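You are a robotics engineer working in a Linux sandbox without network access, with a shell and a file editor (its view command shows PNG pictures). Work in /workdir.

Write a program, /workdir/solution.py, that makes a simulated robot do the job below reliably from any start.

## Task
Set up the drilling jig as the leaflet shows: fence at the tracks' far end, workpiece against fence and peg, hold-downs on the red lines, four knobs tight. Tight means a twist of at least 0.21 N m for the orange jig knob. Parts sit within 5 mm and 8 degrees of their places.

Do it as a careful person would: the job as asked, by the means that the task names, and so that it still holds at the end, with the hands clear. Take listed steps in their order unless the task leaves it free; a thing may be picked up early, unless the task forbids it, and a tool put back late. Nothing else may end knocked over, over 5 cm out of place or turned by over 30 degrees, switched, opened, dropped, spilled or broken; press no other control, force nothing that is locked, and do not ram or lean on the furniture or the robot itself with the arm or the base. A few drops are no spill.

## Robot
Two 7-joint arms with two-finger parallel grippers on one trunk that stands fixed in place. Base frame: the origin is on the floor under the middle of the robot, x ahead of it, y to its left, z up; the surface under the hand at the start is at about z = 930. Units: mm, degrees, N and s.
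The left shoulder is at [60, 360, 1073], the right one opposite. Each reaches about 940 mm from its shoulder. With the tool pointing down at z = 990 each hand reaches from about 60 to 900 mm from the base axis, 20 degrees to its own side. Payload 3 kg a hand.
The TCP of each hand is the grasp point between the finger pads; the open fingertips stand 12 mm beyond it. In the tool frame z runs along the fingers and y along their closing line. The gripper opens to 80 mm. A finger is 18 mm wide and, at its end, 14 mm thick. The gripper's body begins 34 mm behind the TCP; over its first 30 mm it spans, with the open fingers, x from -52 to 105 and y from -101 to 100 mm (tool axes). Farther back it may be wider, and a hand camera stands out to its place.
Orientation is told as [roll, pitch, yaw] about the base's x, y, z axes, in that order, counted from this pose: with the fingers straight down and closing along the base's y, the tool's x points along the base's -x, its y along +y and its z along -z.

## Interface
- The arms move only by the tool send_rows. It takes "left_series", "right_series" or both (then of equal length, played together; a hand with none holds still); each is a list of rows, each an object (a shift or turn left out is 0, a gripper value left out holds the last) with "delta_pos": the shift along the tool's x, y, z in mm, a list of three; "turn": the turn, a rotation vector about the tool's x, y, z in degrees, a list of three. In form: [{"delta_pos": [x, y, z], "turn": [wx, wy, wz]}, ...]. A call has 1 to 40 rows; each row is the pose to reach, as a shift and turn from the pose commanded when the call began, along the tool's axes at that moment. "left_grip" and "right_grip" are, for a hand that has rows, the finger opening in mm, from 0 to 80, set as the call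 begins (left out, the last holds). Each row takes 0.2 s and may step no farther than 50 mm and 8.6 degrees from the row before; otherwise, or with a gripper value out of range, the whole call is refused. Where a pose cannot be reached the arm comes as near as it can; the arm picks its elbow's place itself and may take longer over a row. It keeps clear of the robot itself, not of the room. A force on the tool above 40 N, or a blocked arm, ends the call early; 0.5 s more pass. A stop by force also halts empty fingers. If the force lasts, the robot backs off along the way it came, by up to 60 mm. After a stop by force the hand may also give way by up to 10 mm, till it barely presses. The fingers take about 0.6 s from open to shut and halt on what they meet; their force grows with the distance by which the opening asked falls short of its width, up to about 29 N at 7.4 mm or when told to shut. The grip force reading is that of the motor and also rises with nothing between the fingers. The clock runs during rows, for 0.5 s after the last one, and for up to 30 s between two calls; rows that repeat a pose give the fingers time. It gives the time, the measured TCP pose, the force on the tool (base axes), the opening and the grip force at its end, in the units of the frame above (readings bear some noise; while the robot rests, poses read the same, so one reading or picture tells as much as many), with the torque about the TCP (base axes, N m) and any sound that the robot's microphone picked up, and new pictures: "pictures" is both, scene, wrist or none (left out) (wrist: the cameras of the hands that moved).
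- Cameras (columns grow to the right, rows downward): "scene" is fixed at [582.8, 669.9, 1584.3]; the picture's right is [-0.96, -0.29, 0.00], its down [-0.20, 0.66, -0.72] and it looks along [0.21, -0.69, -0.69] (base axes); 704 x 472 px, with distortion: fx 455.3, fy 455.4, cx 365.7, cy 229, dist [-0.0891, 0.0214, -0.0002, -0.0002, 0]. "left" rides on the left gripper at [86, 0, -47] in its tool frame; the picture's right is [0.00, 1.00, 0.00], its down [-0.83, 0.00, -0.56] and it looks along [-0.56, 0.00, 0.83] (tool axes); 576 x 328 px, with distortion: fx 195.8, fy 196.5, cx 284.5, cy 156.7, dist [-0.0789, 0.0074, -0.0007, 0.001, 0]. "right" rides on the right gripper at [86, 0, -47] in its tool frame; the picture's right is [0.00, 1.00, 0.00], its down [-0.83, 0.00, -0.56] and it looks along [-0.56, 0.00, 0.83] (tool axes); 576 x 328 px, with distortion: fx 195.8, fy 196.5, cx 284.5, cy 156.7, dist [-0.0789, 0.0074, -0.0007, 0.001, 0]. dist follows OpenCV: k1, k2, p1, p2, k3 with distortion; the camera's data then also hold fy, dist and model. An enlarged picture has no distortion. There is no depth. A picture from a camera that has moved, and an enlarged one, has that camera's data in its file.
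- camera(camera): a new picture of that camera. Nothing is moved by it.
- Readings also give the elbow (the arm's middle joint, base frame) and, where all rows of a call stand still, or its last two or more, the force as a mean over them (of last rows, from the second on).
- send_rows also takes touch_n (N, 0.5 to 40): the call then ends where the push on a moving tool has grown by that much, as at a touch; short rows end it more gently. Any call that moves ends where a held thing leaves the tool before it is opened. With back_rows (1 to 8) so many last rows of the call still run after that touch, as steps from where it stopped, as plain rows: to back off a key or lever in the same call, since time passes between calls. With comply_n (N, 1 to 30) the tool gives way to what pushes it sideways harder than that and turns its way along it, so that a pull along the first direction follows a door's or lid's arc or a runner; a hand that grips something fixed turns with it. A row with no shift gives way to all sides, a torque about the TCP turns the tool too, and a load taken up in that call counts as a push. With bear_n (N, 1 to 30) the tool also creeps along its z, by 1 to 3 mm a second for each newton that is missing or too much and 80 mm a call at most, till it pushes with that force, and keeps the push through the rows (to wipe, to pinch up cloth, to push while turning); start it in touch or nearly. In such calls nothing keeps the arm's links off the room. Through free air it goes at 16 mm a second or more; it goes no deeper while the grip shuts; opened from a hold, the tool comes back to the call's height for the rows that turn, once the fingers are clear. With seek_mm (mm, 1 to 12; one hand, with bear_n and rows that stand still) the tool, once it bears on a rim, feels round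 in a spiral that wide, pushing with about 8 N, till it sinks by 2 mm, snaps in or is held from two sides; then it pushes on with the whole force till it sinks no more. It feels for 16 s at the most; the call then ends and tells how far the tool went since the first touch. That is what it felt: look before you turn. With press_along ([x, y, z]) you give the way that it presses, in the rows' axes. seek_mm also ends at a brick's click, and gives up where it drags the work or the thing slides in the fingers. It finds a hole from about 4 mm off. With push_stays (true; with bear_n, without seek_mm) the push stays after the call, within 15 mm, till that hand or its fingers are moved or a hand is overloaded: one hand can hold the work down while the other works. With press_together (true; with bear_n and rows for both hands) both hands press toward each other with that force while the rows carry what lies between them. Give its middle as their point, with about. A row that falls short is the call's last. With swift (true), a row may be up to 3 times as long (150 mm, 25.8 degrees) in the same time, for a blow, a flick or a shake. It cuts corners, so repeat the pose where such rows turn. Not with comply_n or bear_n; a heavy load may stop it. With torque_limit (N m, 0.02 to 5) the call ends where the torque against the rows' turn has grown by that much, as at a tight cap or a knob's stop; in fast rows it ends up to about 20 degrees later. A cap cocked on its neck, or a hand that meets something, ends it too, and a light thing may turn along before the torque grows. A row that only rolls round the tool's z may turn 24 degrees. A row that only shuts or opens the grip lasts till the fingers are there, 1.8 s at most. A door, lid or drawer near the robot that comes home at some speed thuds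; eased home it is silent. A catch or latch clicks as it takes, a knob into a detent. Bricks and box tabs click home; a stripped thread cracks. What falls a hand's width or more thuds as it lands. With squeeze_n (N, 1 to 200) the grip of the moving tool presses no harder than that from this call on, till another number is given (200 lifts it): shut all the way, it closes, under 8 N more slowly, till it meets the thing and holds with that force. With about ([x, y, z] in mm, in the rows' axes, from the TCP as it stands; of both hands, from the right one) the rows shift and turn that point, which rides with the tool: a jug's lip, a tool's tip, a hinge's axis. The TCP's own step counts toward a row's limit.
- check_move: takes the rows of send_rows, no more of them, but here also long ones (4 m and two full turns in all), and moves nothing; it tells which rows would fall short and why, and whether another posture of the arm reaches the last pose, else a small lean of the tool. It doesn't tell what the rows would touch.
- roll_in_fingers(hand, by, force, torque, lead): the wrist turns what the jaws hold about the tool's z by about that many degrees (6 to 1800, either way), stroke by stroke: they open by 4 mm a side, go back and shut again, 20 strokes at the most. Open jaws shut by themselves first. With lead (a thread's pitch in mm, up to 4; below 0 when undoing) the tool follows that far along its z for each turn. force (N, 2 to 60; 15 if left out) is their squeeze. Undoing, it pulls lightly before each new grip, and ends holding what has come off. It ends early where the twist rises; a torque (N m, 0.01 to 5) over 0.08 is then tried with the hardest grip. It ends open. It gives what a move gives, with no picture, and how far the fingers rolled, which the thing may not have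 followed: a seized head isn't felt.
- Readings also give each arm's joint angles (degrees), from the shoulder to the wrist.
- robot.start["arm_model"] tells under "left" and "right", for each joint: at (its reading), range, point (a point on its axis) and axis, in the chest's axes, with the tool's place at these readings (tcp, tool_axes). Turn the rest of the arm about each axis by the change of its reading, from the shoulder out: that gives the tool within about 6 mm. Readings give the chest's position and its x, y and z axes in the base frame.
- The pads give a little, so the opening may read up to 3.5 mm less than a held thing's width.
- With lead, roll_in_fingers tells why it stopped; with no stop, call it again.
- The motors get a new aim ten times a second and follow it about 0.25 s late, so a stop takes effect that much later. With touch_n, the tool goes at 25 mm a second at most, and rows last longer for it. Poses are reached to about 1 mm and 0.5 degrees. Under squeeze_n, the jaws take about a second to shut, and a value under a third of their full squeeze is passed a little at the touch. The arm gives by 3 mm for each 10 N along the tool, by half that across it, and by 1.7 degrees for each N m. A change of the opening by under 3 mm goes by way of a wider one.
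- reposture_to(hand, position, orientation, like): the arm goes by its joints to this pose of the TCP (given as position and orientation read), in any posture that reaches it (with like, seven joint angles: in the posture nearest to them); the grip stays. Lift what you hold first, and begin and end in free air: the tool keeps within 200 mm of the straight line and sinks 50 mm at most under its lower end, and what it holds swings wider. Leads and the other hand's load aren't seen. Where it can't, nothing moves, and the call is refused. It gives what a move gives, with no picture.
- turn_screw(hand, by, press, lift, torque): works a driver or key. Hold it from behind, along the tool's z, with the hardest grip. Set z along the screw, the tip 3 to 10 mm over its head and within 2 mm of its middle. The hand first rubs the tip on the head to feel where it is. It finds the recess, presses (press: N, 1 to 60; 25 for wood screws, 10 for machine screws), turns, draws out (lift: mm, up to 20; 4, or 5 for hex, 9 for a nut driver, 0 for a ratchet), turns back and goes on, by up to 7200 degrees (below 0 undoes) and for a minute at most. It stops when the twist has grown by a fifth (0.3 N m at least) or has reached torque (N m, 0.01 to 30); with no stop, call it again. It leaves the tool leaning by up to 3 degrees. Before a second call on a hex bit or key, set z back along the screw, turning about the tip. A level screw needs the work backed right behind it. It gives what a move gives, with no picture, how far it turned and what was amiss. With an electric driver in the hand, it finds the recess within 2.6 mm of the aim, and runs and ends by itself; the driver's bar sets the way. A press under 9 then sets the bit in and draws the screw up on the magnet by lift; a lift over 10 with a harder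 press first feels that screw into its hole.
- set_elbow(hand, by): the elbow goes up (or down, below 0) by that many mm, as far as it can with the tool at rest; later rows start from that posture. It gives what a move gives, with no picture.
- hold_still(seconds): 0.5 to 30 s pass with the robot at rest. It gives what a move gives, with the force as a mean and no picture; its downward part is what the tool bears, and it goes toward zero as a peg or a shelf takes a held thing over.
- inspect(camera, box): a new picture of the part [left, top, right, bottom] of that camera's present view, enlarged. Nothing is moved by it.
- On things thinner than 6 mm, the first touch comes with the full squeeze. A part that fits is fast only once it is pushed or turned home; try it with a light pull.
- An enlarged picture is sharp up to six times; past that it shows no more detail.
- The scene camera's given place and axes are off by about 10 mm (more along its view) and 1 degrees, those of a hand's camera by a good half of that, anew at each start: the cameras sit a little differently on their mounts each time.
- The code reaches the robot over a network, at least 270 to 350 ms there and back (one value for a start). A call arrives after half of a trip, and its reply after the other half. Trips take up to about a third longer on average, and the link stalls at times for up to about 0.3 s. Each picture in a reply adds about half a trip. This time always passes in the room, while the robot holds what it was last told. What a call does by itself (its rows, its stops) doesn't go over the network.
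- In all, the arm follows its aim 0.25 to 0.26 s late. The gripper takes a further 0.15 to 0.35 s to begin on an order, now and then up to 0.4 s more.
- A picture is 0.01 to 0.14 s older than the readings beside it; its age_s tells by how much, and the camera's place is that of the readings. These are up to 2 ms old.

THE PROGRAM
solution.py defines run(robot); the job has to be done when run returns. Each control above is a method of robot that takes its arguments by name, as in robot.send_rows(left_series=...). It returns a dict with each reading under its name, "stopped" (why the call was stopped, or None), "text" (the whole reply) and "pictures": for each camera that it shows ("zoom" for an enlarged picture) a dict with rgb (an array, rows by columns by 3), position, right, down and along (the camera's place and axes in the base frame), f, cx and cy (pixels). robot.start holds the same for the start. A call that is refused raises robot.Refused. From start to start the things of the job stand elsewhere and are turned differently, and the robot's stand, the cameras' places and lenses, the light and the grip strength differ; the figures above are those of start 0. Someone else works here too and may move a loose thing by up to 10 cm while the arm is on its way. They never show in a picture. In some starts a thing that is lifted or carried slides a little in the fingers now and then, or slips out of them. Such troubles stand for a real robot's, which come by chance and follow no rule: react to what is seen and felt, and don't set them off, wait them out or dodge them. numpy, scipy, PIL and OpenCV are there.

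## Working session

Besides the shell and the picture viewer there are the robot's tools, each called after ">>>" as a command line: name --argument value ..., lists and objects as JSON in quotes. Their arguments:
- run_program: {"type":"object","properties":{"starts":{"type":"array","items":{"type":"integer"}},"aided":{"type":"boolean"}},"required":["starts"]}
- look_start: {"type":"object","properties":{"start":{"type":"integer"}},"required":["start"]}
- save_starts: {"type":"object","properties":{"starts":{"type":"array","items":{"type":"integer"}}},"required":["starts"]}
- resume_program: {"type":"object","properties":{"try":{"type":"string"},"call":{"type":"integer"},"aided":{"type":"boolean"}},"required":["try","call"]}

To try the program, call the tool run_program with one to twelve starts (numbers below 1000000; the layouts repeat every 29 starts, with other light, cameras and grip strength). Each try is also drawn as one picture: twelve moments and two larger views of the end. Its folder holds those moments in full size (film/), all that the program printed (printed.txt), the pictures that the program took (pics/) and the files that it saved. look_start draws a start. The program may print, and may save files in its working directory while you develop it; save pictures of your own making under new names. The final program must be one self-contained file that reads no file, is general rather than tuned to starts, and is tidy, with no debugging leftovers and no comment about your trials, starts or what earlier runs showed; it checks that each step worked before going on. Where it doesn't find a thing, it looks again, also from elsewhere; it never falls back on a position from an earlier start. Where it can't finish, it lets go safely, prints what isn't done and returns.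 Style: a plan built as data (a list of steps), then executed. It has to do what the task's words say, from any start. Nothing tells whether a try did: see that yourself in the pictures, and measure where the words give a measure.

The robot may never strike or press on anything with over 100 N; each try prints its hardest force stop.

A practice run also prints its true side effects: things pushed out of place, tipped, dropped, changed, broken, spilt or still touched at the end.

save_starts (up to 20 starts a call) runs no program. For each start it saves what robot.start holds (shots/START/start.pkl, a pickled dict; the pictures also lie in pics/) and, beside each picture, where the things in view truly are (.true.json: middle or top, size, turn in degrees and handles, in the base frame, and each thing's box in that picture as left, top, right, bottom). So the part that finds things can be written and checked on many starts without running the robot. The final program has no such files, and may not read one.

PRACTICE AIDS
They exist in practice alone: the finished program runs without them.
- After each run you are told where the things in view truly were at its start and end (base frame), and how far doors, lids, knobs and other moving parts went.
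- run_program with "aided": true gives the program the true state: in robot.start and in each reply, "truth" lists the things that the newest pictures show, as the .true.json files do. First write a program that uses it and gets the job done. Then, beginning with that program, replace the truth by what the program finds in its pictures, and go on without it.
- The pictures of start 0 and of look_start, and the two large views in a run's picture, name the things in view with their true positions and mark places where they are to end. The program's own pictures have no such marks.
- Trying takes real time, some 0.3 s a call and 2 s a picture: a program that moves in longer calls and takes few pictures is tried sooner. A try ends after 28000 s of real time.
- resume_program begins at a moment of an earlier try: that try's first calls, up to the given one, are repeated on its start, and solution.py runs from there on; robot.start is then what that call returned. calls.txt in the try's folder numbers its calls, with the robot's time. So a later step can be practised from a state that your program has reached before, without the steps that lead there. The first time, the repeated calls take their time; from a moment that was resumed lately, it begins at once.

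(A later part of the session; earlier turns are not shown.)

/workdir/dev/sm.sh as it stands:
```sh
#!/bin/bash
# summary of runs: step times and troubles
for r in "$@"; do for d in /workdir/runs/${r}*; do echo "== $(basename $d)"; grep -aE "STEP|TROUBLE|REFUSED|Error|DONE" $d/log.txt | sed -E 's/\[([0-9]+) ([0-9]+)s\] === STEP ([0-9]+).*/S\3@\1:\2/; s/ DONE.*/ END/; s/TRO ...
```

>>> run_program --starts '[59,64,73,74,78,80,85,72,77,81,83,84]' --aided true

```text
start 59: the program ran to its end; ended at 1721 s after 888 calls; force stops 0; side effects: none; picture: runs/023_start59/film.png
truly, at the start (base frame, mm): stop peg middle [900.0, 240.0, 964.0], turned 117.0 degrees; walnut jig fence middle [715.0, 147.0, 958.0], turned 0.0 degrees; cherry workpiece middle [655.0, -269.0, 952.0], turned 0.0 degrees; hold-down arm middle [666.0, -488.0, 937.0], turned 39.0 degrees; hold-down arm middle [791.0, -325.0, 949.0], turned -126.0 degrees; track bolt middle [530.0, 123.0, 955.0], turned -22.0 degrees; track bolt middle [592.0, 357.0, 955.0], turned 155.0 degrees; track bolt middle [681.0, 358.0, 937.0], turned 89.0 degrees; track bolt middle [522.0, 235.0, 955.0], turned -10.0 degrees; orange jig knob middle [507.0, -296.0, 941.0], turned -170.0 degrees; orange jig knob middle [540.0, -426.0, 941.0], turned 168.0 degrees; orange jig knob middle [622.0, -374.0, 953.0], turned -111.0 degrees; orange jig knob middle [690.0, -410.0, 953.0], turned -180.0 degrees; drill table middle [710.0, -60.0, 960.0], turned -90.0 degrees
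truly, at the end (base frame, mm): stop peg middle [757.0, 13.0, 980.0], turned 89.0 degrees; walnut jig fence middle [794.0, -61.0, 994.0], turned 90.0 degrees; cherry workpiece middle [741.0, -61.0, 988.0], turned 90.0 degrees; hold-down arm middle [730.0, 29.0, 994.0], turned 93.0 degrees; hold-down arm middle [729.0, -152.0, 994.0], turned -89.0 degrees; track bolt middle [794.0, -161.0, 993.0], turned -93.0 degrees; track bolt middle [795.0, 39.0, 993.0], turned 87.0 degrees; track bolt middle [729.0, -161.0, 993.0], turned 87.0 degrees; track bolt middle [730.0, 39.0, 993.0], turned -93.0 degrees; orange jig knob middle [730.0, 39.0, 1021.0], turned 56.0 degrees; orange jig knob middle [795.0, 39.0, 1021.0], turned 47.0 degrees; orange jig knob middle [794.0, -161.0, 1021.0], turned 145.0 degrees; orange jig knob middle [729.0, -161.0, 1021.0], turned 68.0 degrees; spare bar lamp middle [527.0, 667.0, 941.0], turned -172.0 degrees
left hold-down: the hold slipped out of the fingers
[(17, 884)] 2596

start 64: the program ran to its end; ended at 1041 s after 525 calls; force stops 0; side effects: jig bolt0 is still touched; picture: runs/023_start64/film.png
truly, at the start (base frame, mm): stop peg middle [858.0, 392.0, 964.0], turned -125.0 degrees; walnut jig fence middle [715.0, 247.0, 958.0], turned 0.0 degrees; cherry workpiece middle [655.0, -169.0, 952.0], turned 0.0 degrees; hold-down arm middle [530.0, -74.0, 937.0], turned 91.0 degrees; hold-down arm middle [856.0, -287.0, 949.0], turned 72.0 degrees; track bolt middle [703.0, 465.0, 938.0], turned -6.0 degrees; track bolt middle [658.0, 436.0, 955.0], turned 8.0 degrees; track bolt middle [904.0, 233.0, 967.0], turned 53.0 degrees; track bolt middle [909.0, 187.0, 967.0], turned 39.0 degrees; orange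 jig knob middle [628.0, -228.0, 953.0], turned -2.0 degrees; orange jig knob middle [592.0, -306.0, 953.0], turned 48.0 degrees; orange jig knob middle [765.0, -252.0, 953.0], turned 1.0 degrees; orange jig knob middle [776.0, -322.0, 953.0], turned 158.0 degrees; drill table middle [710.0, 40.0, 960.0], turned -90.0 degrees; jig parts board middle [740.0, 40.0, 946.0], turned -90.0 degrees
truly, at the end (base frame, mm): stop peg middle [759.0, 113.0, 980.0], turned -155.0 degrees; walnut jig fence middle [796.0, 39.0, 994.0], turned -90.0 degrees; cherry workpiece middle [655.0, -169.0, 952.0], turned 0.0 degrees; hold-down arm middle [530.0, -74.0, 937.0], turned 91.0 degrees; hold-down arm middle [856.0, -287.0, 949.0], turned 72.0 degrees; track bolt middle [644.0, 44.0, 1177.0], turned -48.0 degrees; track bolt middle [796.0, 140.0, 993.0], turned -93.0 degrees; track bolt middle [796.0, -60.0, 993.0], turned -92.0 degrees; track bolt middle [730.0, 140.0, 992.0], turned 92.0 degrees; orange jig knob middle [628.0, -228.0, 953.0], turned -2.0 degrees; orange jig knob middle [796.0, -60.0, 1021.0], turned -61.0 degrees; orange jig knob middle [796.0, 140.0, 1021.0], turned -42.0 degrees; orange jig knob middle [776.0, -322.0, 953.0], turned 158.0 degrees; drill table middle [711.0, 40.0, 960.0], turned -90.0 degrees; jig parts board middle [740.0, 40.0, 946.0], turned -90.0 degrees; long cardboard box middle [740.0, -680.0, 1030.0], turned -178.0 degrees
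right clamp bolt: something is in the way of the bolt
right clamp bolt: it found no way there; nothing moved
right clamp bolt: it found no way there; nothing moved
right clamp bolt: it found no way there; nothing moved
right clamp bolt: it found no way there; nothing moved
right clamp bolt: it found no way there; nothing moved
right clamp bolt: it found no way there; nothing moved
right clamp bolt: it found no way there; nothing moved
k+1}.pkl'); done.append((k + 1, R.n))
    ~~~~~~~^^^^^^^^^^^^^^^^^^^^^^^^^^^^^^^^^^^^^^^^^^^^^^^^^^^
  File "solution.py", line 2056, in persist
    raise Trouble(f'{name} failed {ATTEMPTS} times')
<run_path>.Trouble: right clamp bolt failed 8 times

[(11, 459)] 1381

start 73: the program ran to its end; ended at 996 s after 487 calls; force stops 0; side effects: none; picture: runs/023_start73/film.png
truly, at the start (base frame, mm): stop peg middle [725.0, 444.0, 938.0], turned 10.0 degrees; walnut jig fence middle [715.0, 247.0, 958.0], turned 0.0 degrees; cherry workpiece middle [655.0, -169.0, 952.0], turned 0.0 degrees; hold-down arm middle [867.0, -214.0, 949.0], turned -134.0 degrees; hold-down arm middle [780.0, -362.0, 942.0], turned -174.0 degrees; track bolt middle [576.0, 375.0, 967.0], turned -4.0 degrees; track bolt middle [530.0, 46.0, 955.0], turned 161.0 degrees; track bolt middle [533.0, 294.0, 955.0], turned 94.0 degrees; track bolt middle [663.0, 325.0, 967.0], turned -156.0 degrees; orange jig knob middle [538.0, -210.0, 941.0], turned -104.0 degrees; orange jig knob middle [529.0, -326.0, 941.0], turned 11.0 degrees; orange jig knob middle [715.0, -258.0, 953.0], turned 88.0 degrees; orange jig knob middle [685.0, -368.0, 941.0], turned 77.0 degrees; drill table middle [710.0, 40.0, 960.0], turned -90.0 degrees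; jig parts board middle [740.0, 40.0, 946.0], turned -90.0 degrees
truly, at the end (base frame, mm): stop peg middle [758.0, 112.0, 980.0], turned -59.0 degrees; walnut jig fence middle [795.0, 40.0, 994.0], turned -90.0 degrees; cherry workpiece middle [655.0, -169.0, 952.0], turned 0.0 degrees; hold-down arm middle [867.0, -213.0, 949.0], turned -134.0 degrees; hold-down arm middle [780.0, -362.0, 942.0], turned -174.0 degrees; track bolt middle [576.0, 375.0, 967.0], turned -4.0 degrees; track bolt middle [795.0, 139.0, 992.0], turned 90.0 degrees; track bolt middle [795.0, -61.0, 993.0], turned 87.0 degrees; track bolt middle [663.0, 325.0, 967.0], turned -156.0 degrees; orange jig knob middle [538.0, -210.0, 941.0], turned -104.0 degrees; orange jig knob middle [529.0, -326.0, 941.0], turned 11.0 degrees; orange jig knob middle [795.0, -61.0, 1021.0], turned -5.0 degrees; orange jig knob middle [685.0, -368.0, 941.0], turned 77.0 degrees; drill table middle [710.0, 40.0, 960.0], turned -90.0 degrees; jig parts board middle [740.0, 40.0, 946.0], turned -90.0 degrees; leaflet middle [1048.0, 55.0, 1063.0], turned -94.0 degrees
truly, parts that move: end chest top drawer slides from 0 (shut) to 420 (open) mm: 0 at the start, 0 to 0 on the way, 0 at the end; narrow chest top drawer slides from 0 (shut) to 420 (open) mm: 0 at the start, 0 to 0 on the way, 0 at the end
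stop peg: the peg has been moved
stop peg: the peg is no longer where it lay
left fence knob: it found no way there; nothing moved
left fence knob: it found no way there; nothing moved
left fence knob: it found no way there; nothing moved
left fence knob: it found no way there; nothing moved
left fence knob: it found no way there; nothing moved
left fence knob: it found no way there; nothing moved
left fence knob: it found no way there; nothing moved
left fence knob: it found no way there; nothing moved
{k+1}.pkl'); done.append((k + 1, R.n))
    ~~~~~~~^^^^^^^^^^^^^^^^^^^^^^^^^^^^^^^^^^^^^^^^^^^^^^^^^^^
  File "solution.py", line 2056, in persist
    raise Trouble(f'{name} failed {ATTEMPTS} times')
<run_path>.Trouble: left fence knob failed 8 times

[(8, 395)] 1185

start 74: the program ran to its end; ended at 1216 s after 622 calls; force stops 0; side effects: none; picture: runs/023_start74/film.png
truly, at the start (base frame, mm): stop peg middle [866.0, 428.0, 964.0], turned -23.0 degrees; walnut jig fence middle [765.0, 297.0, 958.0], turned 0.0 degrees; cherry workpiece middle [705.0, -119.0, 952.0], turned 0.0 degrees; hold-down arm middle [727.0, -335.0, 937.0], turned 150.0 degrees; hold-down arm middle [843.0, -160.0, 949.0], turned -1.0 degrees; track bolt middle [666.0, 511.0, 938.0], turned 3.0 degrees; track bolt middle [613.0, 101.0, 967.0], turned 43.0 degrees; track bolt middle [937.0, 358.0, 967.0], turned 145.0 degrees; track bolt middle [576.0, 429.0, 955.0], turned 57.0 degrees; orange jig knob middle [613.0, -233.0, 953.0], turned 109.0 degrees; orange jig knob middle [665.0, -260.0, 953.0], turned 180.0 degrees; orange jig knob middle [803.0, -237.0, 953.0], turned 125.0 degrees; orange jig knob middle [740.0, -260.0, 953.0], turned 180.0 degrees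; drill table middle [760.0, 90.0, 960.0], turned -90.0 degrees
truly, at the end (base frame, mm): stop peg middle [805.0, 162.0, 980.0], turned 15.0 degrees; walnut jig fence middle [842.0, 89.0, 994.0], turned -90.0 degrees; cherry workpiece middle [705.0, -119.0, 952.0], turned 0.0 degrees; hold-down arm middle [727.0, -335.0, 937.0], turned 150.0 degrees; hold-down arm middle [843.0, -160.0, 949.0], turned -1.0 degrees; track bolt middle [686.0, 89.0, 1003.0], turned -117.0 degrees; track bolt middle [842.0, 189.0, 993.0], turned -93.0 degrees; track bolt middle [776.0, 189.0, 992.0], turned 90.0 degrees; track bolt middle [843.0, -11.0, 993.0], turned 88.0 degrees; orange jig knob middle [843.0, -11.0, 1021.0], turned -11.0 degrees; orange jig knob middle [842.0, 189.0, 1021.0], turned 47.0 degrees; orange jig knob middle [803.0, -237.0, 953.0], turned 125.0 degrees; orange jig knob middle [740.0, -260.0, 953.0], turned 180.0 degrees; drill table middle [758.0, 89.0, 960.0], turned -90.0 degrees; jig parts board middle [790.0, 90.0, 946.0], turned -90.0 degrees; end chest top drawer middle [564.0, -530.0, 785.0], slid to 0.0 (shut 0.0, open 420.0)
truly, parts that move: end chest second drawer slides from 0 (shut) to 420 (open) mm: 0 at the start, 0 to 0 on the way, 0 at the end; end chest top drawer slides from 0 (shut) to 420 (open) mm: 0 at the start, 0 to 0 on the way, 0 at the end
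stop peg: the peg has been moved
table back in its place: no hand gets at it
right clamp bolt: the left hand did not get there: out of reach
right clamp bolt: the left hand did not get there: out of reach
right clamp bolt: the left hand did not get there: out of reach
right clamp bolt: the left hand did not get there: out of reach
right clamp bolt: the left hand did not get there: out of reach
right clamp bolt: the left hand did not get there: out of reach
right clamp bolt: the left hand did not get there: out of reach
right clamp bolt: the left hand did not get there: out of reach
k+1}.pkl'); done.append((k + 1, R.n))
    ~~~~~~~^^^^^^^^^^^^^^^^^^^^^^^^^^^^^^^^^^^^^^^^^^^^^^^^^^^
  File "solution.py", line 2056, in persist
    raise Trouble(f'{name} failed {ATTEMPTS} times')
<run_path>.Trouble: right clamp bolt failed 8 times

[(11, 581)] 1576

start 78: the program ran to its end; ended at 789 s after 418 calls; force stops 0; side effects: none; picture: runs/023_start78/film.png
truly, at the start (base frame, mm): stop peg middle [887.0, 213.0, 964.0], turned 114.0 degrees; walnut jig fence middle [715.0, 147.0, 958.0], turned 0.0 degrees; cherry workpiece middle [655.0, -269.0, 952.0], turned 0.0 degrees; hold-down arm middle [787.0, -348.0, 949.0], turned -1.0 degrees; hold-down arm middle [637.0, -481.0, 937.0], turned -88.0 degrees; track bolt middle [534.0, -36.0, 955.0], turned 50.0 degrees; track bolt middle [734.0, 366.0, 955.0], turned -146.0 degrees; track bolt middle [884.0, 45.0, 967.0], turned -4.0 degrees; track bolt middle [651.0, 199.0, 967.0], turned -104.0 degrees; orange jig knob middle [519.0, -328.0, 941.0], turned 105.0 degrees; orange jig knob middle [524.0, -439.0, 941.0], turned -85.0 degrees; orange jig knob middle [710.0, -350.0, 953.0],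 turned 97.0 degrees; orange jig knob middle [613.0, -405.0, 953.0], turned 45.0 degrees; drill table middle [710.0, -60.0, 960.0], turned -90.0 degrees; jig parts board middle [740.0, -60.0, 946.0], turned -90.0 degrees
truly, at the end (base frame, mm): stop peg middle [758.0, 13.0, 980.0], turned 88.0 degrees; walnut jig fence middle [795.0, -61.0, 994.0], turned 90.0 degrees; cherry workpiece middle [655.0, -269.0, 952.0], turned 0.0 degrees; hold-down arm middle [787.0, -348.0, 949.0], turned -1.0 degrees; hold-down arm middle [637.0, -481.0, 937.0], turned -88.0 degrees; track bolt middle [796.0, 40.0, 992.0], turned 90.0 degrees; track bolt middle [734.0, 366.0, 955.0], turned -146.0 degrees; track bolt middle [795.0, -160.0, 993.0], turned 87.0 degrees; track bolt middle [651.0, 199.0, 967.0], turned -104.0 degrees; orange jig knob middle [519.0, -328.0, 941.0], turned 105.0 degrees; orange jig knob middle [795.0, -160.0, 1021.0], turned 157.0 degrees; orange jig knob middle [710.0, -350.0, 953.0], turned 97.0 degrees; orange jig knob middle [613.0, -405.0, 953.0], turned 45.0 degrees; drill table middle [710.0, -60.0, 960.0], turned -90.0 degrees; jig parts board middle [740.0, -60.0, 946.0], turned -90.0 degrees; leaflet middle [1061.0, -163.0, 1063.0], turned -88.0 degrees
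left fence knob: it found no way there; nothing moved
left fence knob: it found no way there; nothing moved
left fence knob: it found no way there; nothing moved
left fence knob: it found no way there; nothing moved
left fence knob: it found no way there; nothing moved
left fence knob: it found no way there; nothing moved
left fence knob: it found no way there; nothing moved
left fence knob: it found no way there; nothing moved
{k+1}.pkl'); done.append((k + 1, R.n))
    ~~~~~~~^^^^^^^^^^^^^^^^^^^^^^^^^^^^^^^^^^^^^^^^^^^^^^^^^^^
  File "solution.py", line 2056, in persist
    raise Trouble(f'{name} failed {ATTEMPTS} times')
<run_path>.Trouble: left fence knob failed 8 times

[(8, 324)] 1054

start 80: the program ran to its end; ended at 2386 s after 1157 calls; force stops 0; side effects: none; picture: runs/023_start80/film.png
truly, at the start (base frame, mm): stop peg middle [945.0, 415.0, 964.0], turned 5.0 degrees; walnut jig fence middle [765.0, 297.0, 958.0], turned 0.0 degrees; cherry workpiece middle [705.0, -119.0, 952.0], turned 0.0 degrees; hold-down arm middle [618.0, -282.0, 944.0], turned 106.0 degrees; hold-down arm middle [916.0, -266.0, 949.0], turned -152.0 degrees; track bolt middle [789.0, 502.0, 955.0], turned -175.0 degrees; track bolt middle [800.0, 365.0, 967.0], turned -39.0 degrees; track bolt middle [583.0, 187.0, 955.0], turned -128.0 degrees; track bolt middle [734.0, 513.0, 955.0], turned -158.0 degrees; orange jig knob middle [665.0, -195.0, 953.0], turned 180.0 degrees; orange jig knob middle [687.0, -268.0, 953.0], turned 53.0 degrees; orange jig knob middle [825.0, -230.0, 953.0], turned 154.0 degrees; orange jig knob middle [715.0, -346.0, 941.0], turned 158.0 degrees; drill table middle [760.0, 90.0, 960.0], turned -90.0 degrees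; jig parts board middle [790.0, 90.0, 946.0], turned -90.0 degrees
truly, at the end (base frame, mm): stop peg middle [804.0, 163.0, 980.0], turned -104.0 degrees; walnut jig fence middle [843.0, 89.0, 994.0], turned -90.0 degrees; cherry workpiece middle [790.0, 90.0, 988.0], turned -89.0 degrees; hold-down arm middle [775.0, 180.0, 994.0], turned 91.0 degrees; hold-down arm middle [779.0, -2.0, 994.0], turned -91.0 degrees; track bolt middle [775.0, 189.0, 992.0], turned 91.0 degrees; track bolt middle [843.0, -10.0, 993.0], turned -90.0 degrees; track bolt middle [841.0, 189.0, 993.0], turned -92.0 degrees; track bolt middle [779.0, -11.0, 993.0], turned 88.0 degrees; orange jig knob middle [841.0, 189.0, 1021.0], turned 56.0 degrees; orange jig knob middle [779.0, -11.0, 1021.0], turned -80.0 degrees; orange jig knob middle [683.0, 87.0, 992.0], turned -107.0 degrees; orange jig knob middle [843.0, -10.0, 1021.0], turned 33.0 degrees; drill table middle [757.0, 88.0, 960.0], turned -89.0 degrees; jig parts board middle [790.0, 90.0, 946.0], turned -90.0 degrees; end chest top drawer middle [564.0, -530.0, 785.0], slid to 0.0 (shut 0.0, open 420.0)
truly, parts that move: end chest top drawer slides from 0 (shut) to 420 (open) mm: 0 at the start, 0 to 0 on the way, 0 at the end
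right fence knob: the knob has been moved
left hold-down: the hold slipped out of the fingers
right clamp knob: the knob slipped out of the fingers
left clamp knob: the knob is no longer where it lay
left clamp knob: the knob is no longer where it lay
left clamp knob: the knob is no longer where it lay
left clamp knob: the knob is no longer where it lay
left clamp knob: the knob is no longer where it lay
left clamp knob: the knob is no longer where it lay
left clamp knob: the knob is no longer where it lay
left clamp knob: the knob is no longer where it lay
{k+1}.pkl'); done.append((k + 1, R.n))
    ~~~~~~~^^^^^^^^^^^^^^^^^^^^^^^^^^^^^^^^^^^^^^^^^^^^^^^^^^^
  File "solution.py", line 2056, in persist
    raise Trouble(f'{name} failed {ATTEMPTS} times')
<run_path>.Trouble: left clamp knob failed 8 times

[(16, 845)] 3180

start 85: the program ran to its end; ended at 772 s after 425 calls; force stops 0; side effects: none; picture: runs/023_start85/film.png
truly, at the start (base frame, mm): stop peg middle [829.0, 386.0, 952.0], turned -65.0 degrees; walnut jig fence middle [765.0, 197.0, 958.0], turned 0.0 degrees; cherry workpiece middle [705.0, -219.0, 952.0], turned 0.0 degrees; hold-down arm middle [584.0, -377.0, 942.0], turned 93.0 degrees; hold-down arm middle [864.0, -341.0, 949.0], turned -21.0 degrees; track bolt middle [616.0, 297.0, 967.0], turned 41.0 degrees; track bolt middle [582.0, 119.0, 955.0], turned -144.0 degrees; track bolt middle [639.0, 407.0, 938.0], turned 0.0 degrees; track bolt middle [912.0, 45.0, 967.0], turned 39.0 degrees; orange jig knob middle [665.0, -295.0, 953.0], turned -180.0 degrees; orange jig knob middle [666.0, -416.0, 945.0], turned -11.0 degrees; orange jig knob middle [769.0, -292.0, 953.0], turned -81.0 degrees; orange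 jig knob middle [846.0, -408.0, 941.0], turned 90.0 degrees; drill table middle [760.0, -10.0, 960.0], turned -90.0 degrees
truly, at the end (base frame, mm): stop peg middle [761.0, 66.0, 980.0], turned -98.0 degrees; walnut jig fence middle [835.0, 180.0, 970.0], turned -4.0 degrees; cherry workpiece middle [705.0, -219.0, 952.0], turned 0.0 degrees; hold-down arm middle [584.0, -377.0, 942.0], turned 93.0 degrees; hold-down arm middle [863.0, -341.0, 949.0], turned -21.0 degrees; track bolt middle [616.0, 297.0, 967.0], turned 41.0 degrees; track bolt middle [794.0, 97.0, 992.0], turned -82.0 degrees; track bolt middle [639.0, 407.0, 938.0], turned 0.0 degrees; track bolt middle [820.0, -101.0, 992.0], turned 97.0 degrees; orange jig knob middle [665.0, -295.0, 953.0], turned -180.0 degrees; orange jig knob middle [666.0, -416.0, 945.0], turned -11.0 degrees; orange jig knob middle [769.0, -292.0, 953.0], turned -81.0 degrees; orange jig knob middle [846.0, -408.0, 941.0], turned 90.0 degrees; jig parts board middle [790.0, -10.0, 946.0], turned -90.0 degrees; drill table middle [722.0, -13.0, 960.0], turned -82.0 degrees; leaflet middle [1102.0, -95.0, 1063.0], turned -92.0 degrees
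fence: the fence slipped out of the fingers
fence: the fence is no longer where it lay
fence: the fence is no longer where it lay
fence: the fence is no longer where it lay
fence: the fence is no longer where it lay
fence: the fence is no longer where it lay
fence: the fence is no longer where it lay
fence: the fence is no longer where it lay
l, f'state{k+1}.pkl'); done.append((k + 1, R.n))
    ~~~~~~~^^^^^^^^^^^^^^^^^^^^^^^^^^^^^^^^^^^^^^^^^^^^^^^^^^^
  File "solution.py", line 2056, in persist
    raise Trouble(f'{name} failed {ATTEMPTS} times')
<run_path>.Trouble: fence failed 8 times

[(6, 253)] 966

start 72: the program ran to its end; ended at 1810 s after 909 calls; force stops 0; side effects: none; picture: runs/023_start72/film.png
truly, at the start (base frame, mm): stop peg middle [845.0, 409.0, 964.0], turned -79.0 degrees; walnut jig fence middle [683.0, 250.0, 958.0], turned -6.0 degrees; cherry workpiece middle [655.0, -169.0, 952.0], turned 0.0 degrees; hold-down arm middle [726.0, -371.0, 943.0], turned -95.0 degrees; hold-down arm middle [850.0, -201.0, 958.0], turned -90.0 degrees; track bolt middle [679.0, 456.0, 955.0], turned -45.0 degrees; track bolt middle [544.0, 166.0, 955.0], turned -96.0 degrees; track bolt middle [610.0, 428.0, 955.0], turned 77.0 degrees; track bolt middle [515.0, 396.0, 937.0], turned -171.0 degrees; orange jig knob middle [615.0, -245.0, 953.0], turned 180.0 degrees; orange jig knob middle [555.0, -349.0, 945.0], turned 179.0 degrees; orange jig knob middle [736.0, -281.0, 953.0], turned -12.0 degrees; orange jig knob middle [654.0, -392.0, 941.0], turned 14.0 degrees; drill table middle [710.0, 40.0, 960.0], turned -90.0 degrees; jig parts board middle [740.0, 40.0, 946.0], turned -90.0 degrees
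truly, at the end (base frame, mm): stop peg middle [759.0, 112.0, 980.0], turned -113.0 degrees; walnut jig fence middle [796.0, 38.0, 994.0], turned -91.0 degrees; cherry workpiece middle [743.0, 39.0, 988.0], turned 89.0 degrees; hold-down arm middle [734.0, -51.0, 994.0], turned -95.0 degrees; hold-down arm middle [731.0, 129.0, 994.0], turned 91.0 degrees; track bolt middle [796.0, -61.0, 993.0], turned -91.0 degrees; track bolt middle [796.0, 139.0, 993.0], turned -93.0 degrees; track bolt middle [732.0, 138.0, 993.0], turned 90.0 degrees; track bolt middle [733.0, -61.0, 993.0], turned 92.0 degrees; orange jig knob middle [796.0, 139.0, 1021.0], turned 39.0 degrees; orange jig knob middle [732.0, 138.0, 1021.0], turned -165.0 degrees; orange jig knob middle [796.0, -61.0, 1021.0], turned -133.0 degrees; orange jig knob middle [733.0, -61.0, 1021.0], turned -83.0 degrees; spare bar lamp middle [528.0, 767.0, 941.0], turned -172.0 degrees; long cardboard box middle [740.0, -680.0, 1030.0], turned -178.0 degrees
[(17, 905)] 2779

start 77: the program ran to its end; ended at 1544 s after 785 calls; force stops 0; side effects: none; picture: runs/023_start77/film.png
truly, at the start (base frame, mm): stop peg middle [769.0, 381.0, 964.0], turned 59.0 degrees; walnut jig fence middle [715.0, 247.0, 958.0], turned 0.0 degrees; cherry workpiece middle [655.0, -169.0, 952.0], turned 0.0 degrees; hold-down arm middle [760.0, -305.0, 948.0], turned 87.0 degrees; hold-down arm middle [837.0, -231.0, 949.0], turned -113.0 degrees; track bolt middle [797.0, 434.0, 955.0], turned 107.0 degrees; track bolt middle [544.0, 280.0, 955.0], turned -104.0 degrees; track bolt middle [740.0, 342.0, 967.0], turned -104.0 degrees; track bolt middle [894.0, 261.0, 967.0], turned -150.0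 degrees; orange jig knob middle [523.0, -186.0, 941.0], turned -22.0 degrees; orange jig knob middle [534.0, -309.0, 941.0], turned -145.0 degrees; orange jig knob middle [700.0, -236.0, 953.0], turned 41.0 degrees; orange jig knob middle [616.0, -347.0, 943.0], turned 5.0 degrees; drill table middle [710.0, 40.0, 960.0], turned -90.0 degrees; jig parts board middle [740.0, 40.0, 946.0], turned -90.0 degrees
truly, at the end (base frame, mm): stop peg middle [758.0, 113.0, 980.0], turned 41.0 degrees; walnut jig fence middle [795.0, 40.0, 994.0], turned -90.0 degrees; cherry workpiece middle [742.0, 40.0, 988.0], turned 90.0 degrees; hold-down arm middle [730.0, -51.0, 994.0], turned -91.0 degrees; hold-down arm middle [732.0, 130.0, 994.0], turned 90.0 degrees; track bolt middle [796.0, 139.0, 993.0], turned 87.0 degrees; track bolt middle [795.0, -61.0, 993.0], turned -93.0 degrees; track bolt middle [732.0, 140.0, 993.0], turned -93.0 degrees; track bolt middle [729.0, -60.0, 993.0], turned 87.0 degrees; orange jig knob middle [796.0, 139.0, 1021.0], turned -38.0 degrees; orange jig knob middle [795.0, -61.0, 1021.0], turned 109.0 degrees; orange jig knob middle [729.0, -60.0, 1021.0], turned -91.0 degrees; orange jig knob middle [732.0, 140.0, 1021.0], turned -8.0 degrees; spare bar lamp middle [527.0, 767.0, 941.0], turned -172.0 degrees; long cardboard box middle [740.0, -680.0, 1030.0], turned -178.0 degrees
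truly, parts that move: end chest second drawer slides from 0 (shut) to 420 (open) mm: 0 at the start, 0 to 0 on the way, 0 at the end
workpiece: the fingers met something on the way down
[(17, 781)] 2446

start 81: the program ran to its end; ended at 1757 s after 872 calls; force stops 0; side effects: none; picture: runs/023_start81/film.png
truly, at the start (base frame, mm): stop peg middle [772.0, 400.0, 938.0], turned 9.0 degrees; walnut jig fence middle [715.0, 197.0, 958.0], turned 0.0 degrees; cherry workpiece middle [655.0, -219.0, 952.0], turned 0.0 degrees; hold-down arm middle [678.0, -430.0, 937.0], turned -47.0 degrees; hold-down arm middle [823.0, -307.0, 949.0], turned 55.0 degrees; track bolt middle [733.0, 379.0, 955.0], turned -147.0 degrees; track bolt middle [522.0, 97.0, 937.0], turned 9.0 degrees; track bolt middle [883.0, 262.0, 967.0], turned 47.0 degrees; track bolt middle [515.0, 250.0, 937.0], turned 179.0 degrees; orange jig knob middle [578.0, -283.0, 953.0], turned 178.0 degrees; orange jig knob middle [637.0, -324.0, 953.0], turned -115.0 degrees; orange jig knob middle [718.0, -299.0, 953.0], turned 128.0 degrees; orange jig knob middle [714.0, -367.0, 953.0], turned 59.0 degrees; drill table middle [710.0, -10.0, 960.0], turned -90.0 degrees; jig parts board middle [740.0, -10.0, 946.0], turned -90.0 degrees
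truly, at the end (base frame, mm): stop peg middle [757.0, 63.0, 980.0], turned -15.0 degrees; walnut jig fence middle [794.0, -12.0, 994.0], turned 90.0 degrees; cherry workpiece middle [741.0, -10.0, 988.0], turned 90.0 degrees; hold-down arm middle [729.0, -102.0, 994.0], turned -90.0 degrees; hold-down arm middle [728.0, 80.0, 994.0], turned 92.0 degrees; track bolt middle [794.0, -112.0, 993.0], turned 87.0 degrees; track bolt middle [794.0, 88.0, 993.0], turned 87.0 degrees; track bolt middle [728.0, 89.0, 993.0], turned 87.0 degrees; track bolt middle [730.0, -111.0, 993.0], turned 87.0 degrees; orange jig knob middle [794.0, -112.0, 1021.0], turned 62.0 degrees; orange jig knob middle [794.0, 88.0, 1021.0], turned 140.0 degrees; orange jig knob middle [730.0, -111.0, 1021.0], turned 2.0 degrees; orange jig knob middle [728.0, 89.0, 1021.0], turned -60.0 degrees; spare bar lamp middle [527.0, 717.0, 941.0], turned -172.0 degrees; end chest top drawer middle [514.0, -630.0, 785.0], slid to 0.0 (shut 0.0, open 420.0)
truly, parts that move: end chest top drawer slides from 0 (shut) to 420 (open) mm: 0 at the start, 0 to 0 on the way, 0 at the end
[(17, 867)] 2789

start 83: the program ran to its end; ended at 1853 s after 909 calls; force stops 0; side effects: none; picture: runs/023_start83/film.png
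truly, at the start (base frame, mm): stop peg middle [864.0, 379.0, 964.0], turned -9.0 degrees; walnut jig fence middle [715.0, 247.0, 958.0], turned 0.0 degrees; cherry workpiece middle [655.0, -169.0, 952.0], turned 0.0 degrees; hold-down arm middle [590.0, -404.0, 937.0], turned 12.0 degrees; hold-down arm middle [737.0, -318.0, 943.0], turned -72.0 degrees; track bolt middle [836.0, 333.0, 967.0], turned 16.0 degrees; track bolt middle [758.0, 362.0, 967.0], turned -94.0 degrees; track bolt middle [856.0, 11.0, 967.0], turned -180.0 degrees; track bolt middle [741.0, 309.0, 967.0], turned 154.0 degrees; orange jig knob middle [512.0, -269.0, 941.0], turned -68.0 degrees; orange jig knob middle [629.0, -322.0, 953.0], turned -123.0 degrees; orange jig knob middle [690.0, -245.0, 953.0], turned 180.0 degrees; orange jig knob middle [684.0, -410.0, 941.0], turned 100.0 degrees; drill table middle [710.0, 40.0, 960.0], turned -90.0 degrees; jig parts board middle [740.0, 40.0, 946.0], turned -90.0 degrees
truly, at the end (base frame, mm): stop peg middle [758.0, 114.0, 980.0], turned -14.0 degrees; walnut jig fence middle [795.0, 40.0, 994.0], turned -90.0 degrees; cherry workpiece middle [742.0, 41.0, 988.0], turned 90.0 degrees; hold-down arm middle [729.0, -51.0, 994.0], turned -90.0 degrees; hold-down arm middle [728.0, 131.0, 994.0], turned 91.0 degrees; track bolt middle [730.0, -60.0, 993.0], turned -93.0 degrees; track bolt middle [794.0, 140.0, 993.0], turned -93.0 degrees; track bolt middle [728.0, 140.0, 993.0], turned 87.0 degrees; track bolt middle [794.0, -60.0, 993.0], turned 87.0 degrees; orange jig knob middle [728.0, 140.0, 1021.0], turned -52.0 degrees; orange jig knob middle [730.0, -60.0, 1021.0], turned 128.0 degrees; orange jig knob middle [794.0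, 140.0, 1021.0], turned 113.0 degrees; orange jig knob middle [794.0, -60.0, 1021.0], turned -3.0 degrees; end chest top drawer middle [514.0, -580.0, 785.0], slid to 0.0 (shut 0.0, open 420.0); spare bar lamp middle [528.0, 767.0, 941.0], turned -172.0 degrees; long cardboard box middle [740.0, -680.0, 1030.0], turned -178.0 degrees
truly, parts that move: end chest top drawer slides from 0 (shut) to 420 (open) mm: 0 at the start, 0 to 0 on the way, 0 at the end; end chest second drawer slides from 0 (shut) to 420 (open) mm: 0 at the start, 0 to 0 on the way, 0 at the end
[(17, 904)] 2806

start 84: the program ran to its end; ended at 1830 s after 944 calls; force stops 0; side effects: none; picture: runs/023_start84/film.png
truly, at the start (base frame, mm): stop peg middle [755.0, 409.0, 964.0], turned -30.0 degrees; walnut jig fence middle [697.0, 258.0, 958.0], turned -176.0 degrees; cherry workpiece middle [655.0, -169.0, 952.0], turned 0.0 degrees; hold-down arm middle [839.0, -235.0, 949.0], turned -30.0 degrees; hold-down arm middle [792.0, -341.0, 943.0], turned -165.0 degrees; track bolt middle [880.0, 327.0, 967.0], turned -59.0 degrees; track bolt middle [838.0, 406.0, 967.0], turned 122.0 degrees; track bolt middle [906.0, 150.0, 967.0], turned -47.0 degrees; track bolt middle [570.0, 317.0, 967.0], turned 75.0 degrees; orange jig knob middle [542.0, -262.0, 941.0], turned 101.0 degrees; orange jig knob middle [570.0, -369.0, 941.0], turned 11.0 degrees; orange jig knob middle [675.0, -284.0, 953.0], turned -145.0 degrees; orange jig knob middle [651.0, -359.0, 941.0], turned -92.0 degrees; drill table middle [710.0, 40.0, 960.0], turned -90.0 degrees; jig parts board middle [740.0, 40.0, 946.0], turned -90.0 degrees
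truly, at the end (base frame, mm): stop peg middle [759.0, 113.0, 980.0], turned -44.0 degrees; walnut jig fence middle [795.0, 39.0, 994.0], turned 90.0 degrees; cherry workpiece middle [742.0, 39.0, 988.0], turned 90.0 degrees; hold-down arm middle [732.0, 130.0, 994.0], turned 90.0 degrees; hold-down arm middle [733.0, -51.0, 994.0], turned -89.0 degrees; track bolt middle [732.0, 139.0, 993.0], turned -93.0 degrees; track bolt middle [795.0, -61.0, 993.0], turned 88.0 degrees; track bolt middle [733.0, -61.0, 993.0], turned -91.0 degrees; track bolt middle [796.0, 139.0, 993.0], turned 88.0 degrees; orange jig knob middle [796.0, 139.0, 1021.0], turned 5.0 degrees; orange jig knob middle [732.0, 139.0, 1021.0], turned -69.0 degrees; orange jig knob middle [795.0, -61.0, 1021.0], turned 106.0 degrees; orange jig knob middle [733.0, -61.0, 1021.0], turned 58.0 degrees; end chest top drawer middle [514.0, -580.0, 785.0], slid to 0.0 (shut 0.0, open 420.0); spare bar lamp middle [528.0, 767.0, 941.0], turned -172.0 degrees; long cardboard box middle [740.0, -680.0, 1030.0], turned -178.0 degrees
truly, parts that move: end chest top drawer slides from 0 (shut) to 420 (open) mm: 0 at the start, 0 to 0 on the way, 0 at the end; end chest second drawer slides from 0 (shut) to 420 (open) mm: 0 at the start, 0 to 0 on the way, 0 at the end
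left fence knob: the fingers met something on the way down
[(17, 940)] 2747
```

```bash
cd /workdir; cp -r src src_023; dev/sm.sh 023 | cut -c1-700; python3 dev/fin.py 023_start59 023_start72 023_start77 023_start81 023_start83 023_start84
```

```text
== 023_start59
S0@89:121 S1@89:121 S2@135:210 S3@182:302 S4@223:391 S5@223:391 S6@223:391 S7@260:456 S8@335:621 S9@427:824 S10@427:824 S11@470:907 S12@558:1084 S13@609:1163 [625 1195s] ! the hold slipped out of the fingers S14@660:1256 S15@689:1302 S16@765:1460 [888 1721s] END 
== 023_start64
S0@90:130 S1@90:130 S2@118:193 S3@159:277 S4@202:377 S5@202:377 S6@202:377 S7@237:440 S8@325:639 S9@418:848 S10@418:848 S11@459:924 [497 1015s] ! something is in the way of the bolt [500 1020s] REFUSED reposture_to it found no way there; nothing moved [504 1023s] REFUSED reposture_to it found no way there; nothing moved [508 1027s] REFUSED reposture_to it found no way there; nothing moved [512 1030s] REFUSED reposture_to it found no way there; nothing moved [516 1034s] REFUSED reposture_to it found no way there; nothing moved [520 1037s] REFUSED reposture_to it found no way there; nothing moved [524 1040s] REFUSED reposture_to it found no way there; nothing moved [525 1040s] ! right clamp bo
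== 023_start72
S0@90:134 S1@90:134 S2@119:198 S3@166:296 S4@209:387 S5@209:387 S6@209:387 S7@247:454 S8@336:654 S9@411:829 S10@411:829 S11@453:902 S12@548:1102 S13@611:1213 S14@662:1310 S15@694:1364 S16@802:1580 [909 1810s] END 
== 023_start73
S0@87:136 S1@87:136 [97 181s] ! the peg has been moved [132 256s] ! the peg is no longer where it lay S2@189:380 S3@235:481 S4@274:566 S5@274:566 S6@274:566 S7@310:631 S8@395:834 [403 853s] REFUSED reposture_to it found no way there; nothing moved [410 865s] REFUSED reposture_to it found no way there; nothing moved [428 896s] REFUSED reposture_to it found no way there; nothing moved [435 907s] REFUSED reposture_to it found no way there; nothing moved [453 937s] REFUSED reposture_to it found no way there; nothing moved [460 951s] REFUSED reposture_to it found no way there; nothing moved [479 985s] REFUSED reposture_to it found no way there; nothing moved [486 996s] REFUSED reposture_to it fou
== 023_start74
S0@90:133 S1@90:133 [100 170s] ! the peg has been moved S2@154:265 S3@191:350 S4@231:435 S5@251:470 S6@251:470 S7@286:533 S8@403:789 S9@478:964 [483 968s] ! no hand gets at it S10@526:1050 S11@581:1149 [608 1206s] ! the left hand did not get there: out of reach [610 1208s] ! the left hand did not get there: out of reach [612 1209s] ! the left hand did not get there: out of reach [614 1210s] ! the left hand did not get there: out of reach [616 1212s] ! the left hand did not get there: out of reach [618 1213s] ! the left hand did not get there: out of reach [620 1215s] ! the left hand did not get there: out of reach [622 1216s] ! the left hand did not get there: out of reach [622 1216s] ! righ
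== 023_start77
S0@89:130 S1@89:130 S2@118:190 S3@159:273 S4@199:358 S5@199:358 S6@199:358 S7@247:435 S8@331:624 S9@407:798 S10@407:798 S11@448:870 S12@488:955 [501 979s] ! the fingers met something on the way down S13@551:1063 S14@602:1163 S15@632:1219 S16@703:1367 [785 1544s] END 
== 023_start78
S0@88:126 S1@106:173 S2@134:232 S3@174:312 S4@217:402 S5@217:402 S6@217:402 S7@255:469 S8@324:627 [333 646s] REFUSED reposture_to it found no way there; nothing moved [340 660s] REFUSED reposture_to it found no way there; nothing moved [358 693s] REFUSED reposture_to it found no way there; nothing moved [365 701s] REFUSED reposture_to it found no way there; nothing moved [384 733s] REFUSED reposture_to it found no way there; nothing moved [391 743s] REFUSED reposture_to it found no way there; nothing moved [410 778s] REFUSED reposture_to it found no way there; nothing moved [417 788s] REFUSED reposture_to it found no way there; nothing moved [418 788s] ! left fence knob failed 8 times [418 7
== 023_start80
S0@89:136 S1@89:136 S2@134:225 S3@175:307 S4@218:396 S5@239:435 S6@239:435 S7@275:498 [288 530s] ! the knob has been moved S8@399:785 S9@475:962 S10@496:997 S11@536:1073 S12@578:1156 S13@644:1274 [663 1310s] ! the hold slipped out of the fingers S14@701:1388 S15@733:1452 [752 1484s] ! the knob slipped out of the fingers S16@845:1687 [859 1717s] ! the knob is no longer where it lay [904 1817s] ! the knob is no longer where it lay [931 1862s] ! the knob is no longer where it lay [990 2013s] ! the knob is no longer where it lay [1016 2056s] ! the knob is no longer where it lay [1074 2199s] ! the knob is no longer where it lay [1100 2242s] ! the knob is no longer where it lay [1157 2383s] ! the 
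== 023_start81
S0@86:120 S1@86:120 S2@135:236 S3@221:429 S4@263:518 S5@263:518 S6@263:518 S7@298:580 S8@367:736 S9@463:946 S10@463:946 S11@503:1022 S12@583:1188 S13@630:1266 S14@680:1357 S15@712:1414 S16@784:1568 [872 1757s] END 
== 023_start83
S0@87:133 S1@104:180 S2@140:251 S3@178:332 S4@220:419 S5@220:419 S6@220:419 S7@256:481 S8@341:684 S9@416:862 S10@416:862 S11@493:997 S12@534:1083 S13@599:1200 S14@647:1296 S15@692:1372 S16@765:1535 [909 1853s] END 
== 023_start84
S0@87:117 S1@87:117 S2@115:181 S3@159:263 S4@201:354 S5@201:354 S6@201:354 S7@236:412 S8@323:608 [338 645s] ! the fingers met something on the way down S9@460:892 S10@460:892 S11@503:968 S12@554:1074 S13@610:1172 S14@661:1265 S15@695:1322 S16@804:1540 [944 1830s] END 
== 023_start85
S0@90:142 S1@111:185 S2@138:243 S3@185:347 S4@228:442 S5@253:489 S6@253:489 [276 532s] ! the fence slipped out of the fingers [293 556s] ! the fence is no longer where it lay [318 600s] ! the fence is no longer where it lay [337 628s] ! the fence is no longer where it lay [361 670s] ! the fence is no longer where it lay [380 698s] ! the fence is no longer where it lay [408 747s] ! the fence is no longer where it lay [425 770s] ! the fence is no longer where it lay [425 770s] ! fence failed 8 times [425 770s] END 
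023_start59 T [-1. -1.] 0.0 P(0,1 z980) F(0,0 0°) W(0,0 0°) H(1,-1 3°) H(0,0 1°) K(0,0) K(0,0) K(1,0) K(0,0)
023_start72 T [ 1. -1.] 0.0 P(0,0 z980) F(0,-1 -1°) W(0,0 -1°) H(0,-1 1°) H(3,1 -5°) K(0,0) K(0,0) K(1,-1) K(2,0)
023_start77 T [1. 0.] 0.0 P(-1,0 z980) F(-2,0 0°) W(-2,0 0°) H(1,-1 0°) H(-1,0 -1°) K(0,-1) K(-2,-1) K(1,0) K(-2,0)
023_start81 T [-1. -1.] 0.0 P(0,1 z980) F(0,-1 0°) W(0,1 0°) H(-1,0 2°) H(0,0 0°) K(0,-1) K(0,-1) K(-1,0) K(1,0)
023_start83 T [-1.  0.] 0.0 P(1,1 z980) F(0,0 0°) W(0,1 0°) H(-1,0 1°) H(0,0 0°) K(0,0) K(0,0) K(-1,0) K(1,0)
023_start84 T [0. 0.] 0.0 P(1,0 z980) F(0,-1 0°) W(0,-1 0°) H(2,-1 0°) H(3,0 1°) K(0,-1) K(0,-1) K(2,-1) K(3,-1)
```

```bash
cd /workdir; sed -n '/STEP 8/,$p' runs/023_start78/log.txt | cut -c1-260 | head -50
```

```text
[324 627s] === STEP 8 left fence knob
[326 629s]   r 2  [794.6, -159.2, 1055.8] [0.0, 0.0, 125.3] F [0.2, -0.6, 0.4] M [0.01, 0.01, -0.03] g 42.8 q [8, 46, 14, 53, -10, 82, -106]  
[327 632s]   r 11 {'right_grip': 80.0} [769.4, 38.2, 1067.6] [-0.3, 15.2, -174.6] F [0.4, 0.1, -0.9] M [-0.02, -0.02, 0.01] g 79.5 q [19, 48, 21, 53, -24, 68, -147]  
[329 632s] refit 329 [710.1 -60.3 960. ] yaw -0.0 tilt 0.0 ERR [ 0.1 -0.3 -0. ] true yaw -90.0 tilt 0
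[329 632s] measure True bolt 328 0.84 [795.2  39.4 991.6] yaw 150.4 tilt 0.0 ERR [-0.8 -0.6 -0.4] true yaw 90.0 tilt 0 rel [ 84.99  99.73 -10.42]
[331 644s]   r 28  [401.1, -419.8, 1117.6] [0.3, -0.2, 0.1] F [0.1, -0.1, 0.6] M [0.02, -0.01, -0.02] g 79.5 q [-17, -39, 6, 148, 4, 71, -14]  
[332 644s]   check left hand would fall short: row 28, 29, 30 (row 28: the arm would meet the other arm; short by 6.0 mm and 2.0 degrees; no clear posture reaches the last pose from here; it does with the tool turned by
[333 646s]   l 1  [400.6, 421.3, 1119.7] [-0.1, 0.1, -0.2] F [0.2, 0.8, 0.0] M [0.01, -0.03, 0.01] g 79.5 q [2, -39, -10, 147, -7, 72, -4]  
[333 646s] REFUSED reposture_to it found no way there; nothing moved
[336 652s]   l 24 {'left_grip': 80.0} [777.9, 21.1, 1067.7] [0.2, 15.0, -150.1] F [0.1, 0.4, 1.0] M [-0.02, -0.02, 0.01] g 79.5 q [26, 46, 3, 52, -16, 74, -118]  
[338 652s] refit 338 [710.3 -59.9 960. ] yaw -0.2 tilt 0.0 ERR [ 0.3  0.1 -0. ] true yaw -90.0 tilt 0
[338 652s] measure True bolt 337 0.93 [795.6  39.6 991.6] yaw 120.4 tilt 0.0 ERR [-0.4 -0.4 -0.4] true yaw 90.0 tilt 0 rel [ 85.    99.76 -10.42]
[339 652s]   check left hand would fall short: row 16, 17 (row 16: the arm would meet the other arm; short by 26.0 mm and 3.0 degrees; no clear posture reaches the last pose from here; it does with the tool turned by [-
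[340 660s]   l 5  [757.6, 31.0, 1161.0] [0.2, 14.9, -150.1] F [0.7, -0.6, -1.1] M [0.0, 0.01, 0.02] g 79.5 q [27, 42, 4, 45, -15, 85, -120]  
[340 660s] REFUSED reposture_to it found no way there; nothing moved
[343 667s]   l 24  [401.0, 421.9, 1120.8] [-0.1, 0.0, -0.1] F [-0.3, 1.1, 0.0] M [0.0, 0.01, -0.04] g 79.5 q [1, -39, -9, 147, -6, 72, -5]  
[345 669s]   r 4  [400.8, -420.0, 1117.7] [0.2, -0.2, 0.2] F [0.2, 0.2, 0.1] M [0.03, 0.01, 0.02] g 79.5 q [-17, -39, 6, 148, 4, 71, -14]  
[346 670s]   l 1  [401.0, 421.4, 1120.7] [-0.1, 0.1, -0.2] F [0.0, -0.4, 0.9] M [-0.01, -0.01, 0.02] g 79.5 q [1, -39, -9, 147, -6, 72, -5]  
[347 671s]    reposture_to left [400.0, 419.7, 1120.2] [-68.5, 331.2, 1370.0] [-11, -39, 1, 147, 1, 72, -11] None
[348 672s]   r 1  [400.8, -420.0, 1117.7] [0.2, -0.2, 0.2] F [0.5, 0.1, 0.9] M [0.02, 0.03, -0.02] g 79.5 q [-17, -39, 6, 148, 4, 71, -14]  
[349 674s]    reposture_to right [399.8, -420.1, 1119.7] [-69.5, -331.7, 1371.1] [-12, -39, 1, 147, 1, 71, -11] None
[351 678s]   l 17 {'left_grip': 80.0} [522.5, -19.3, 1132.5] [0.0, 0.1, -0.2] F [0.2, 0.4, 0.6] M [-0.01, 0.05, -0.01] g 79.5 q [6, 8, 35, 101, -5, 73, 42]  
[352 678s] table [711.3 -60.  960. ] yaw -0.2 tilt 0.0 ERR [ 1.3  0.  -0. ] true yaw -90.0 tilt 0
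[354 686s]   l 24 {'left_grip': 80.0} [780.6, 23.3, 1067.5] [0.0, 14.9, -150.1] F [0.3, 0.1, 0.5] M [0.02, 0.04, 0.01] g 79.5 q [10, 52, 38, 49, -43, 80, -110]  
[356 686s] refit 356 [710.2 -60.1 960. ] yaw -0.2 tilt 0.0 ERR [ 0.2 -0.1 -0. ] true yaw -90.0 tilt 0
[356 686s] measure True bolt 355 0.94 [795.3  39.4 991.6] yaw 99.8 tilt 0.0 ERR [-0.7 -0.6 -0.4] true yaw 90.0 tilt 0 rel [ 84.66  99.84 -10.42]
[357 686s]   check left hand would fall short: row 16, 17 (row 16: the arm would meet the other arm; short by 23.0 mm and 2.0 degrees; no clear posture reaches the last pose from here; it does with the tool turned by [-
[358 693s]   l 5  [760.0, 34.0, 1161.0] [0.0, 14.9, -150.0] F [-0.9, -0.3, -0.2] M [0.04, 0.03, -0.03] g 79.5 q [12, 48, 38, 42, -41, 90, -114]  
[358 693s] REFUSED reposture_to it found no way there; nothing moved
[361 696s]   l 6 {'left_grip': 80.0} [777.3, 21.6, 1066.5] [0.0, 14.9, -150.0] F [-0.2, -0.2, -0.1] M [0.01, -0.01, 0.0] g 79.5 q [9, 52, 40, 50, -44, 80, -110]  
[363 696s] refit 363 [710.  -60.1 960. ] yaw -0.2 tilt 0.0 ERR [ 0.  -0.1 -0. ] true yaw -90.0 tilt 0
[363 696s] measure True bolt 362 0.93 [795.2  39.6 991.6] yaw 99.5 tilt 0.0 ERR [-0.8 -0.4 -0.4] true yaw 90.0 tilt 0 rel [ 84.81  99.98 -10.42]
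[364 696s]   check left hand would fall short: row 16, 17 (row 16: the arm would meet the other arm; short by 23.0 mm and 2.0 degrees; no clear posture reaches the last pose from here; it does with the tool turned by [-
[365 701s]   l 5  [761.3, 33.0, 1162.1] [0.0, 14.9, -150.0] F [0.3, 0.8, -0.3] M [0.02, 0.02, 0.01] g 79.5 q [13, 49, 39, 40, -42, 91, -114]  
[365 701s] REFUSED reposture_to it found no way there; nothing moved
[368 708s]   l 24  [400.5, 419.8, 1120.8] [0.1, -0.2, -0.1] F [0.4, -0.3, 0.0] M [0.0, 0.01, -0.02] g 79.5 q [-40, -43, 24, 147, 17, 74, -26]  
[369 709s]    set_elbow left [400.6, 420.0, 1120.6] [-67.7, 314.8, 1373.3] [-17, -39, 6, 147, 4, 71, -13] None
[371 711s]   r 4  [400.3, -420.5, 1119.5] [-0.4, 0.2, -0.3] F [0.2, 0.0, -1.0] M [-0.02, 0.02, -0.05] g 79.5 q [-12, -38, 2, 147, 1, 72, -10]  
[372 712s]   l 1  [400.6, 419.8, 1120.7] [0.1, -0.2, 0.2] F [-0.2, -0.3, 0.7] M [0.02, 0.01, 0.02] g 79.5 q [-17, -39, 6, 147, 4, 71, -13]  
[373 714s]    reposture_to left [400.3, 420.1, 1119.8] [-69.2, 333.3, 1370.0] [-11, -39, 1, 147, 1, 71, -10] None
[374 714s]   r 1  [400.3, -420.4, 1119.6] [-0.4, 0.2, -0.3] F [-0.2, -0.3, 0.1] M [0.01, 0.01, -0.02] g 79.5 q [-12, -38, 2, 147, 1, 72, -10]  
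[375 716s]    reposture_to right [400.0, -420.7, 1119.7] [-68.5, -332.7, 1372.4] [-12, -39, 1, 147, 1, 71, -11] None
[377 720s]   l 17 {'left_grip': 80.0} [517.7, -19.5, 1134.0] [-0.1, -0.2, -0.2] F [0.2, -1.0, -0.2] M [0.01, 0.05, -0.01] g 79.5 q [6, 7, 36, 102, -5, 72, 43]  
[378 720s] table [711.3 -60.2 960. ] yaw -0.1 tilt 0.0 ERR [ 1.3 -0.2 -0. ] true yaw -90.0 tilt 0
[380 727s]   l 24 {'left_grip': 80.0} [776.4, 17.5, 1066.6] [-0.1, 15.0, -150.5] F [0.7, -0.2, -1.0] M [-0.01, 0.01, 0.01] g 79.5 q [10, 52, 38, 50, -44, 80, -110]  
[382 727s] refit 382 [710.5 -60.2 960. ] yaw -0.2 tilt 0.0 ERR [ 0.5 -0.2 -0. ] true yaw -90.0 tilt 0
[382 727s] measure True bolt 381 0.94 [795.7  39.4 991.6] yaw 108.5 tilt 0.0 ERR [-0.3 -0.6 -0.4] true yaw 90.0 tilt 0 rel [ 84.72  99.94 -10.42]
[383 727s]   check left hand would fall short: row 16, 17 (row 16: the arm would meet the other arm; short by 29.0 mm and 3.0 degrees; no clear posture reaches the last pose from here; it does with the tool turned by [-
[384 733s]   l 5  [758.6, 29.6, 1160.8] [-0.1, 15.0, -150.4] F [0.4, -0.3, -0.6] M [0.0, 0.0, -0.02] g 79.5 q [13, 48, 38, 41, -41, 90, -114]  
[384 733s] REFUSED reposture_to it found no way there; nothing moved
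```

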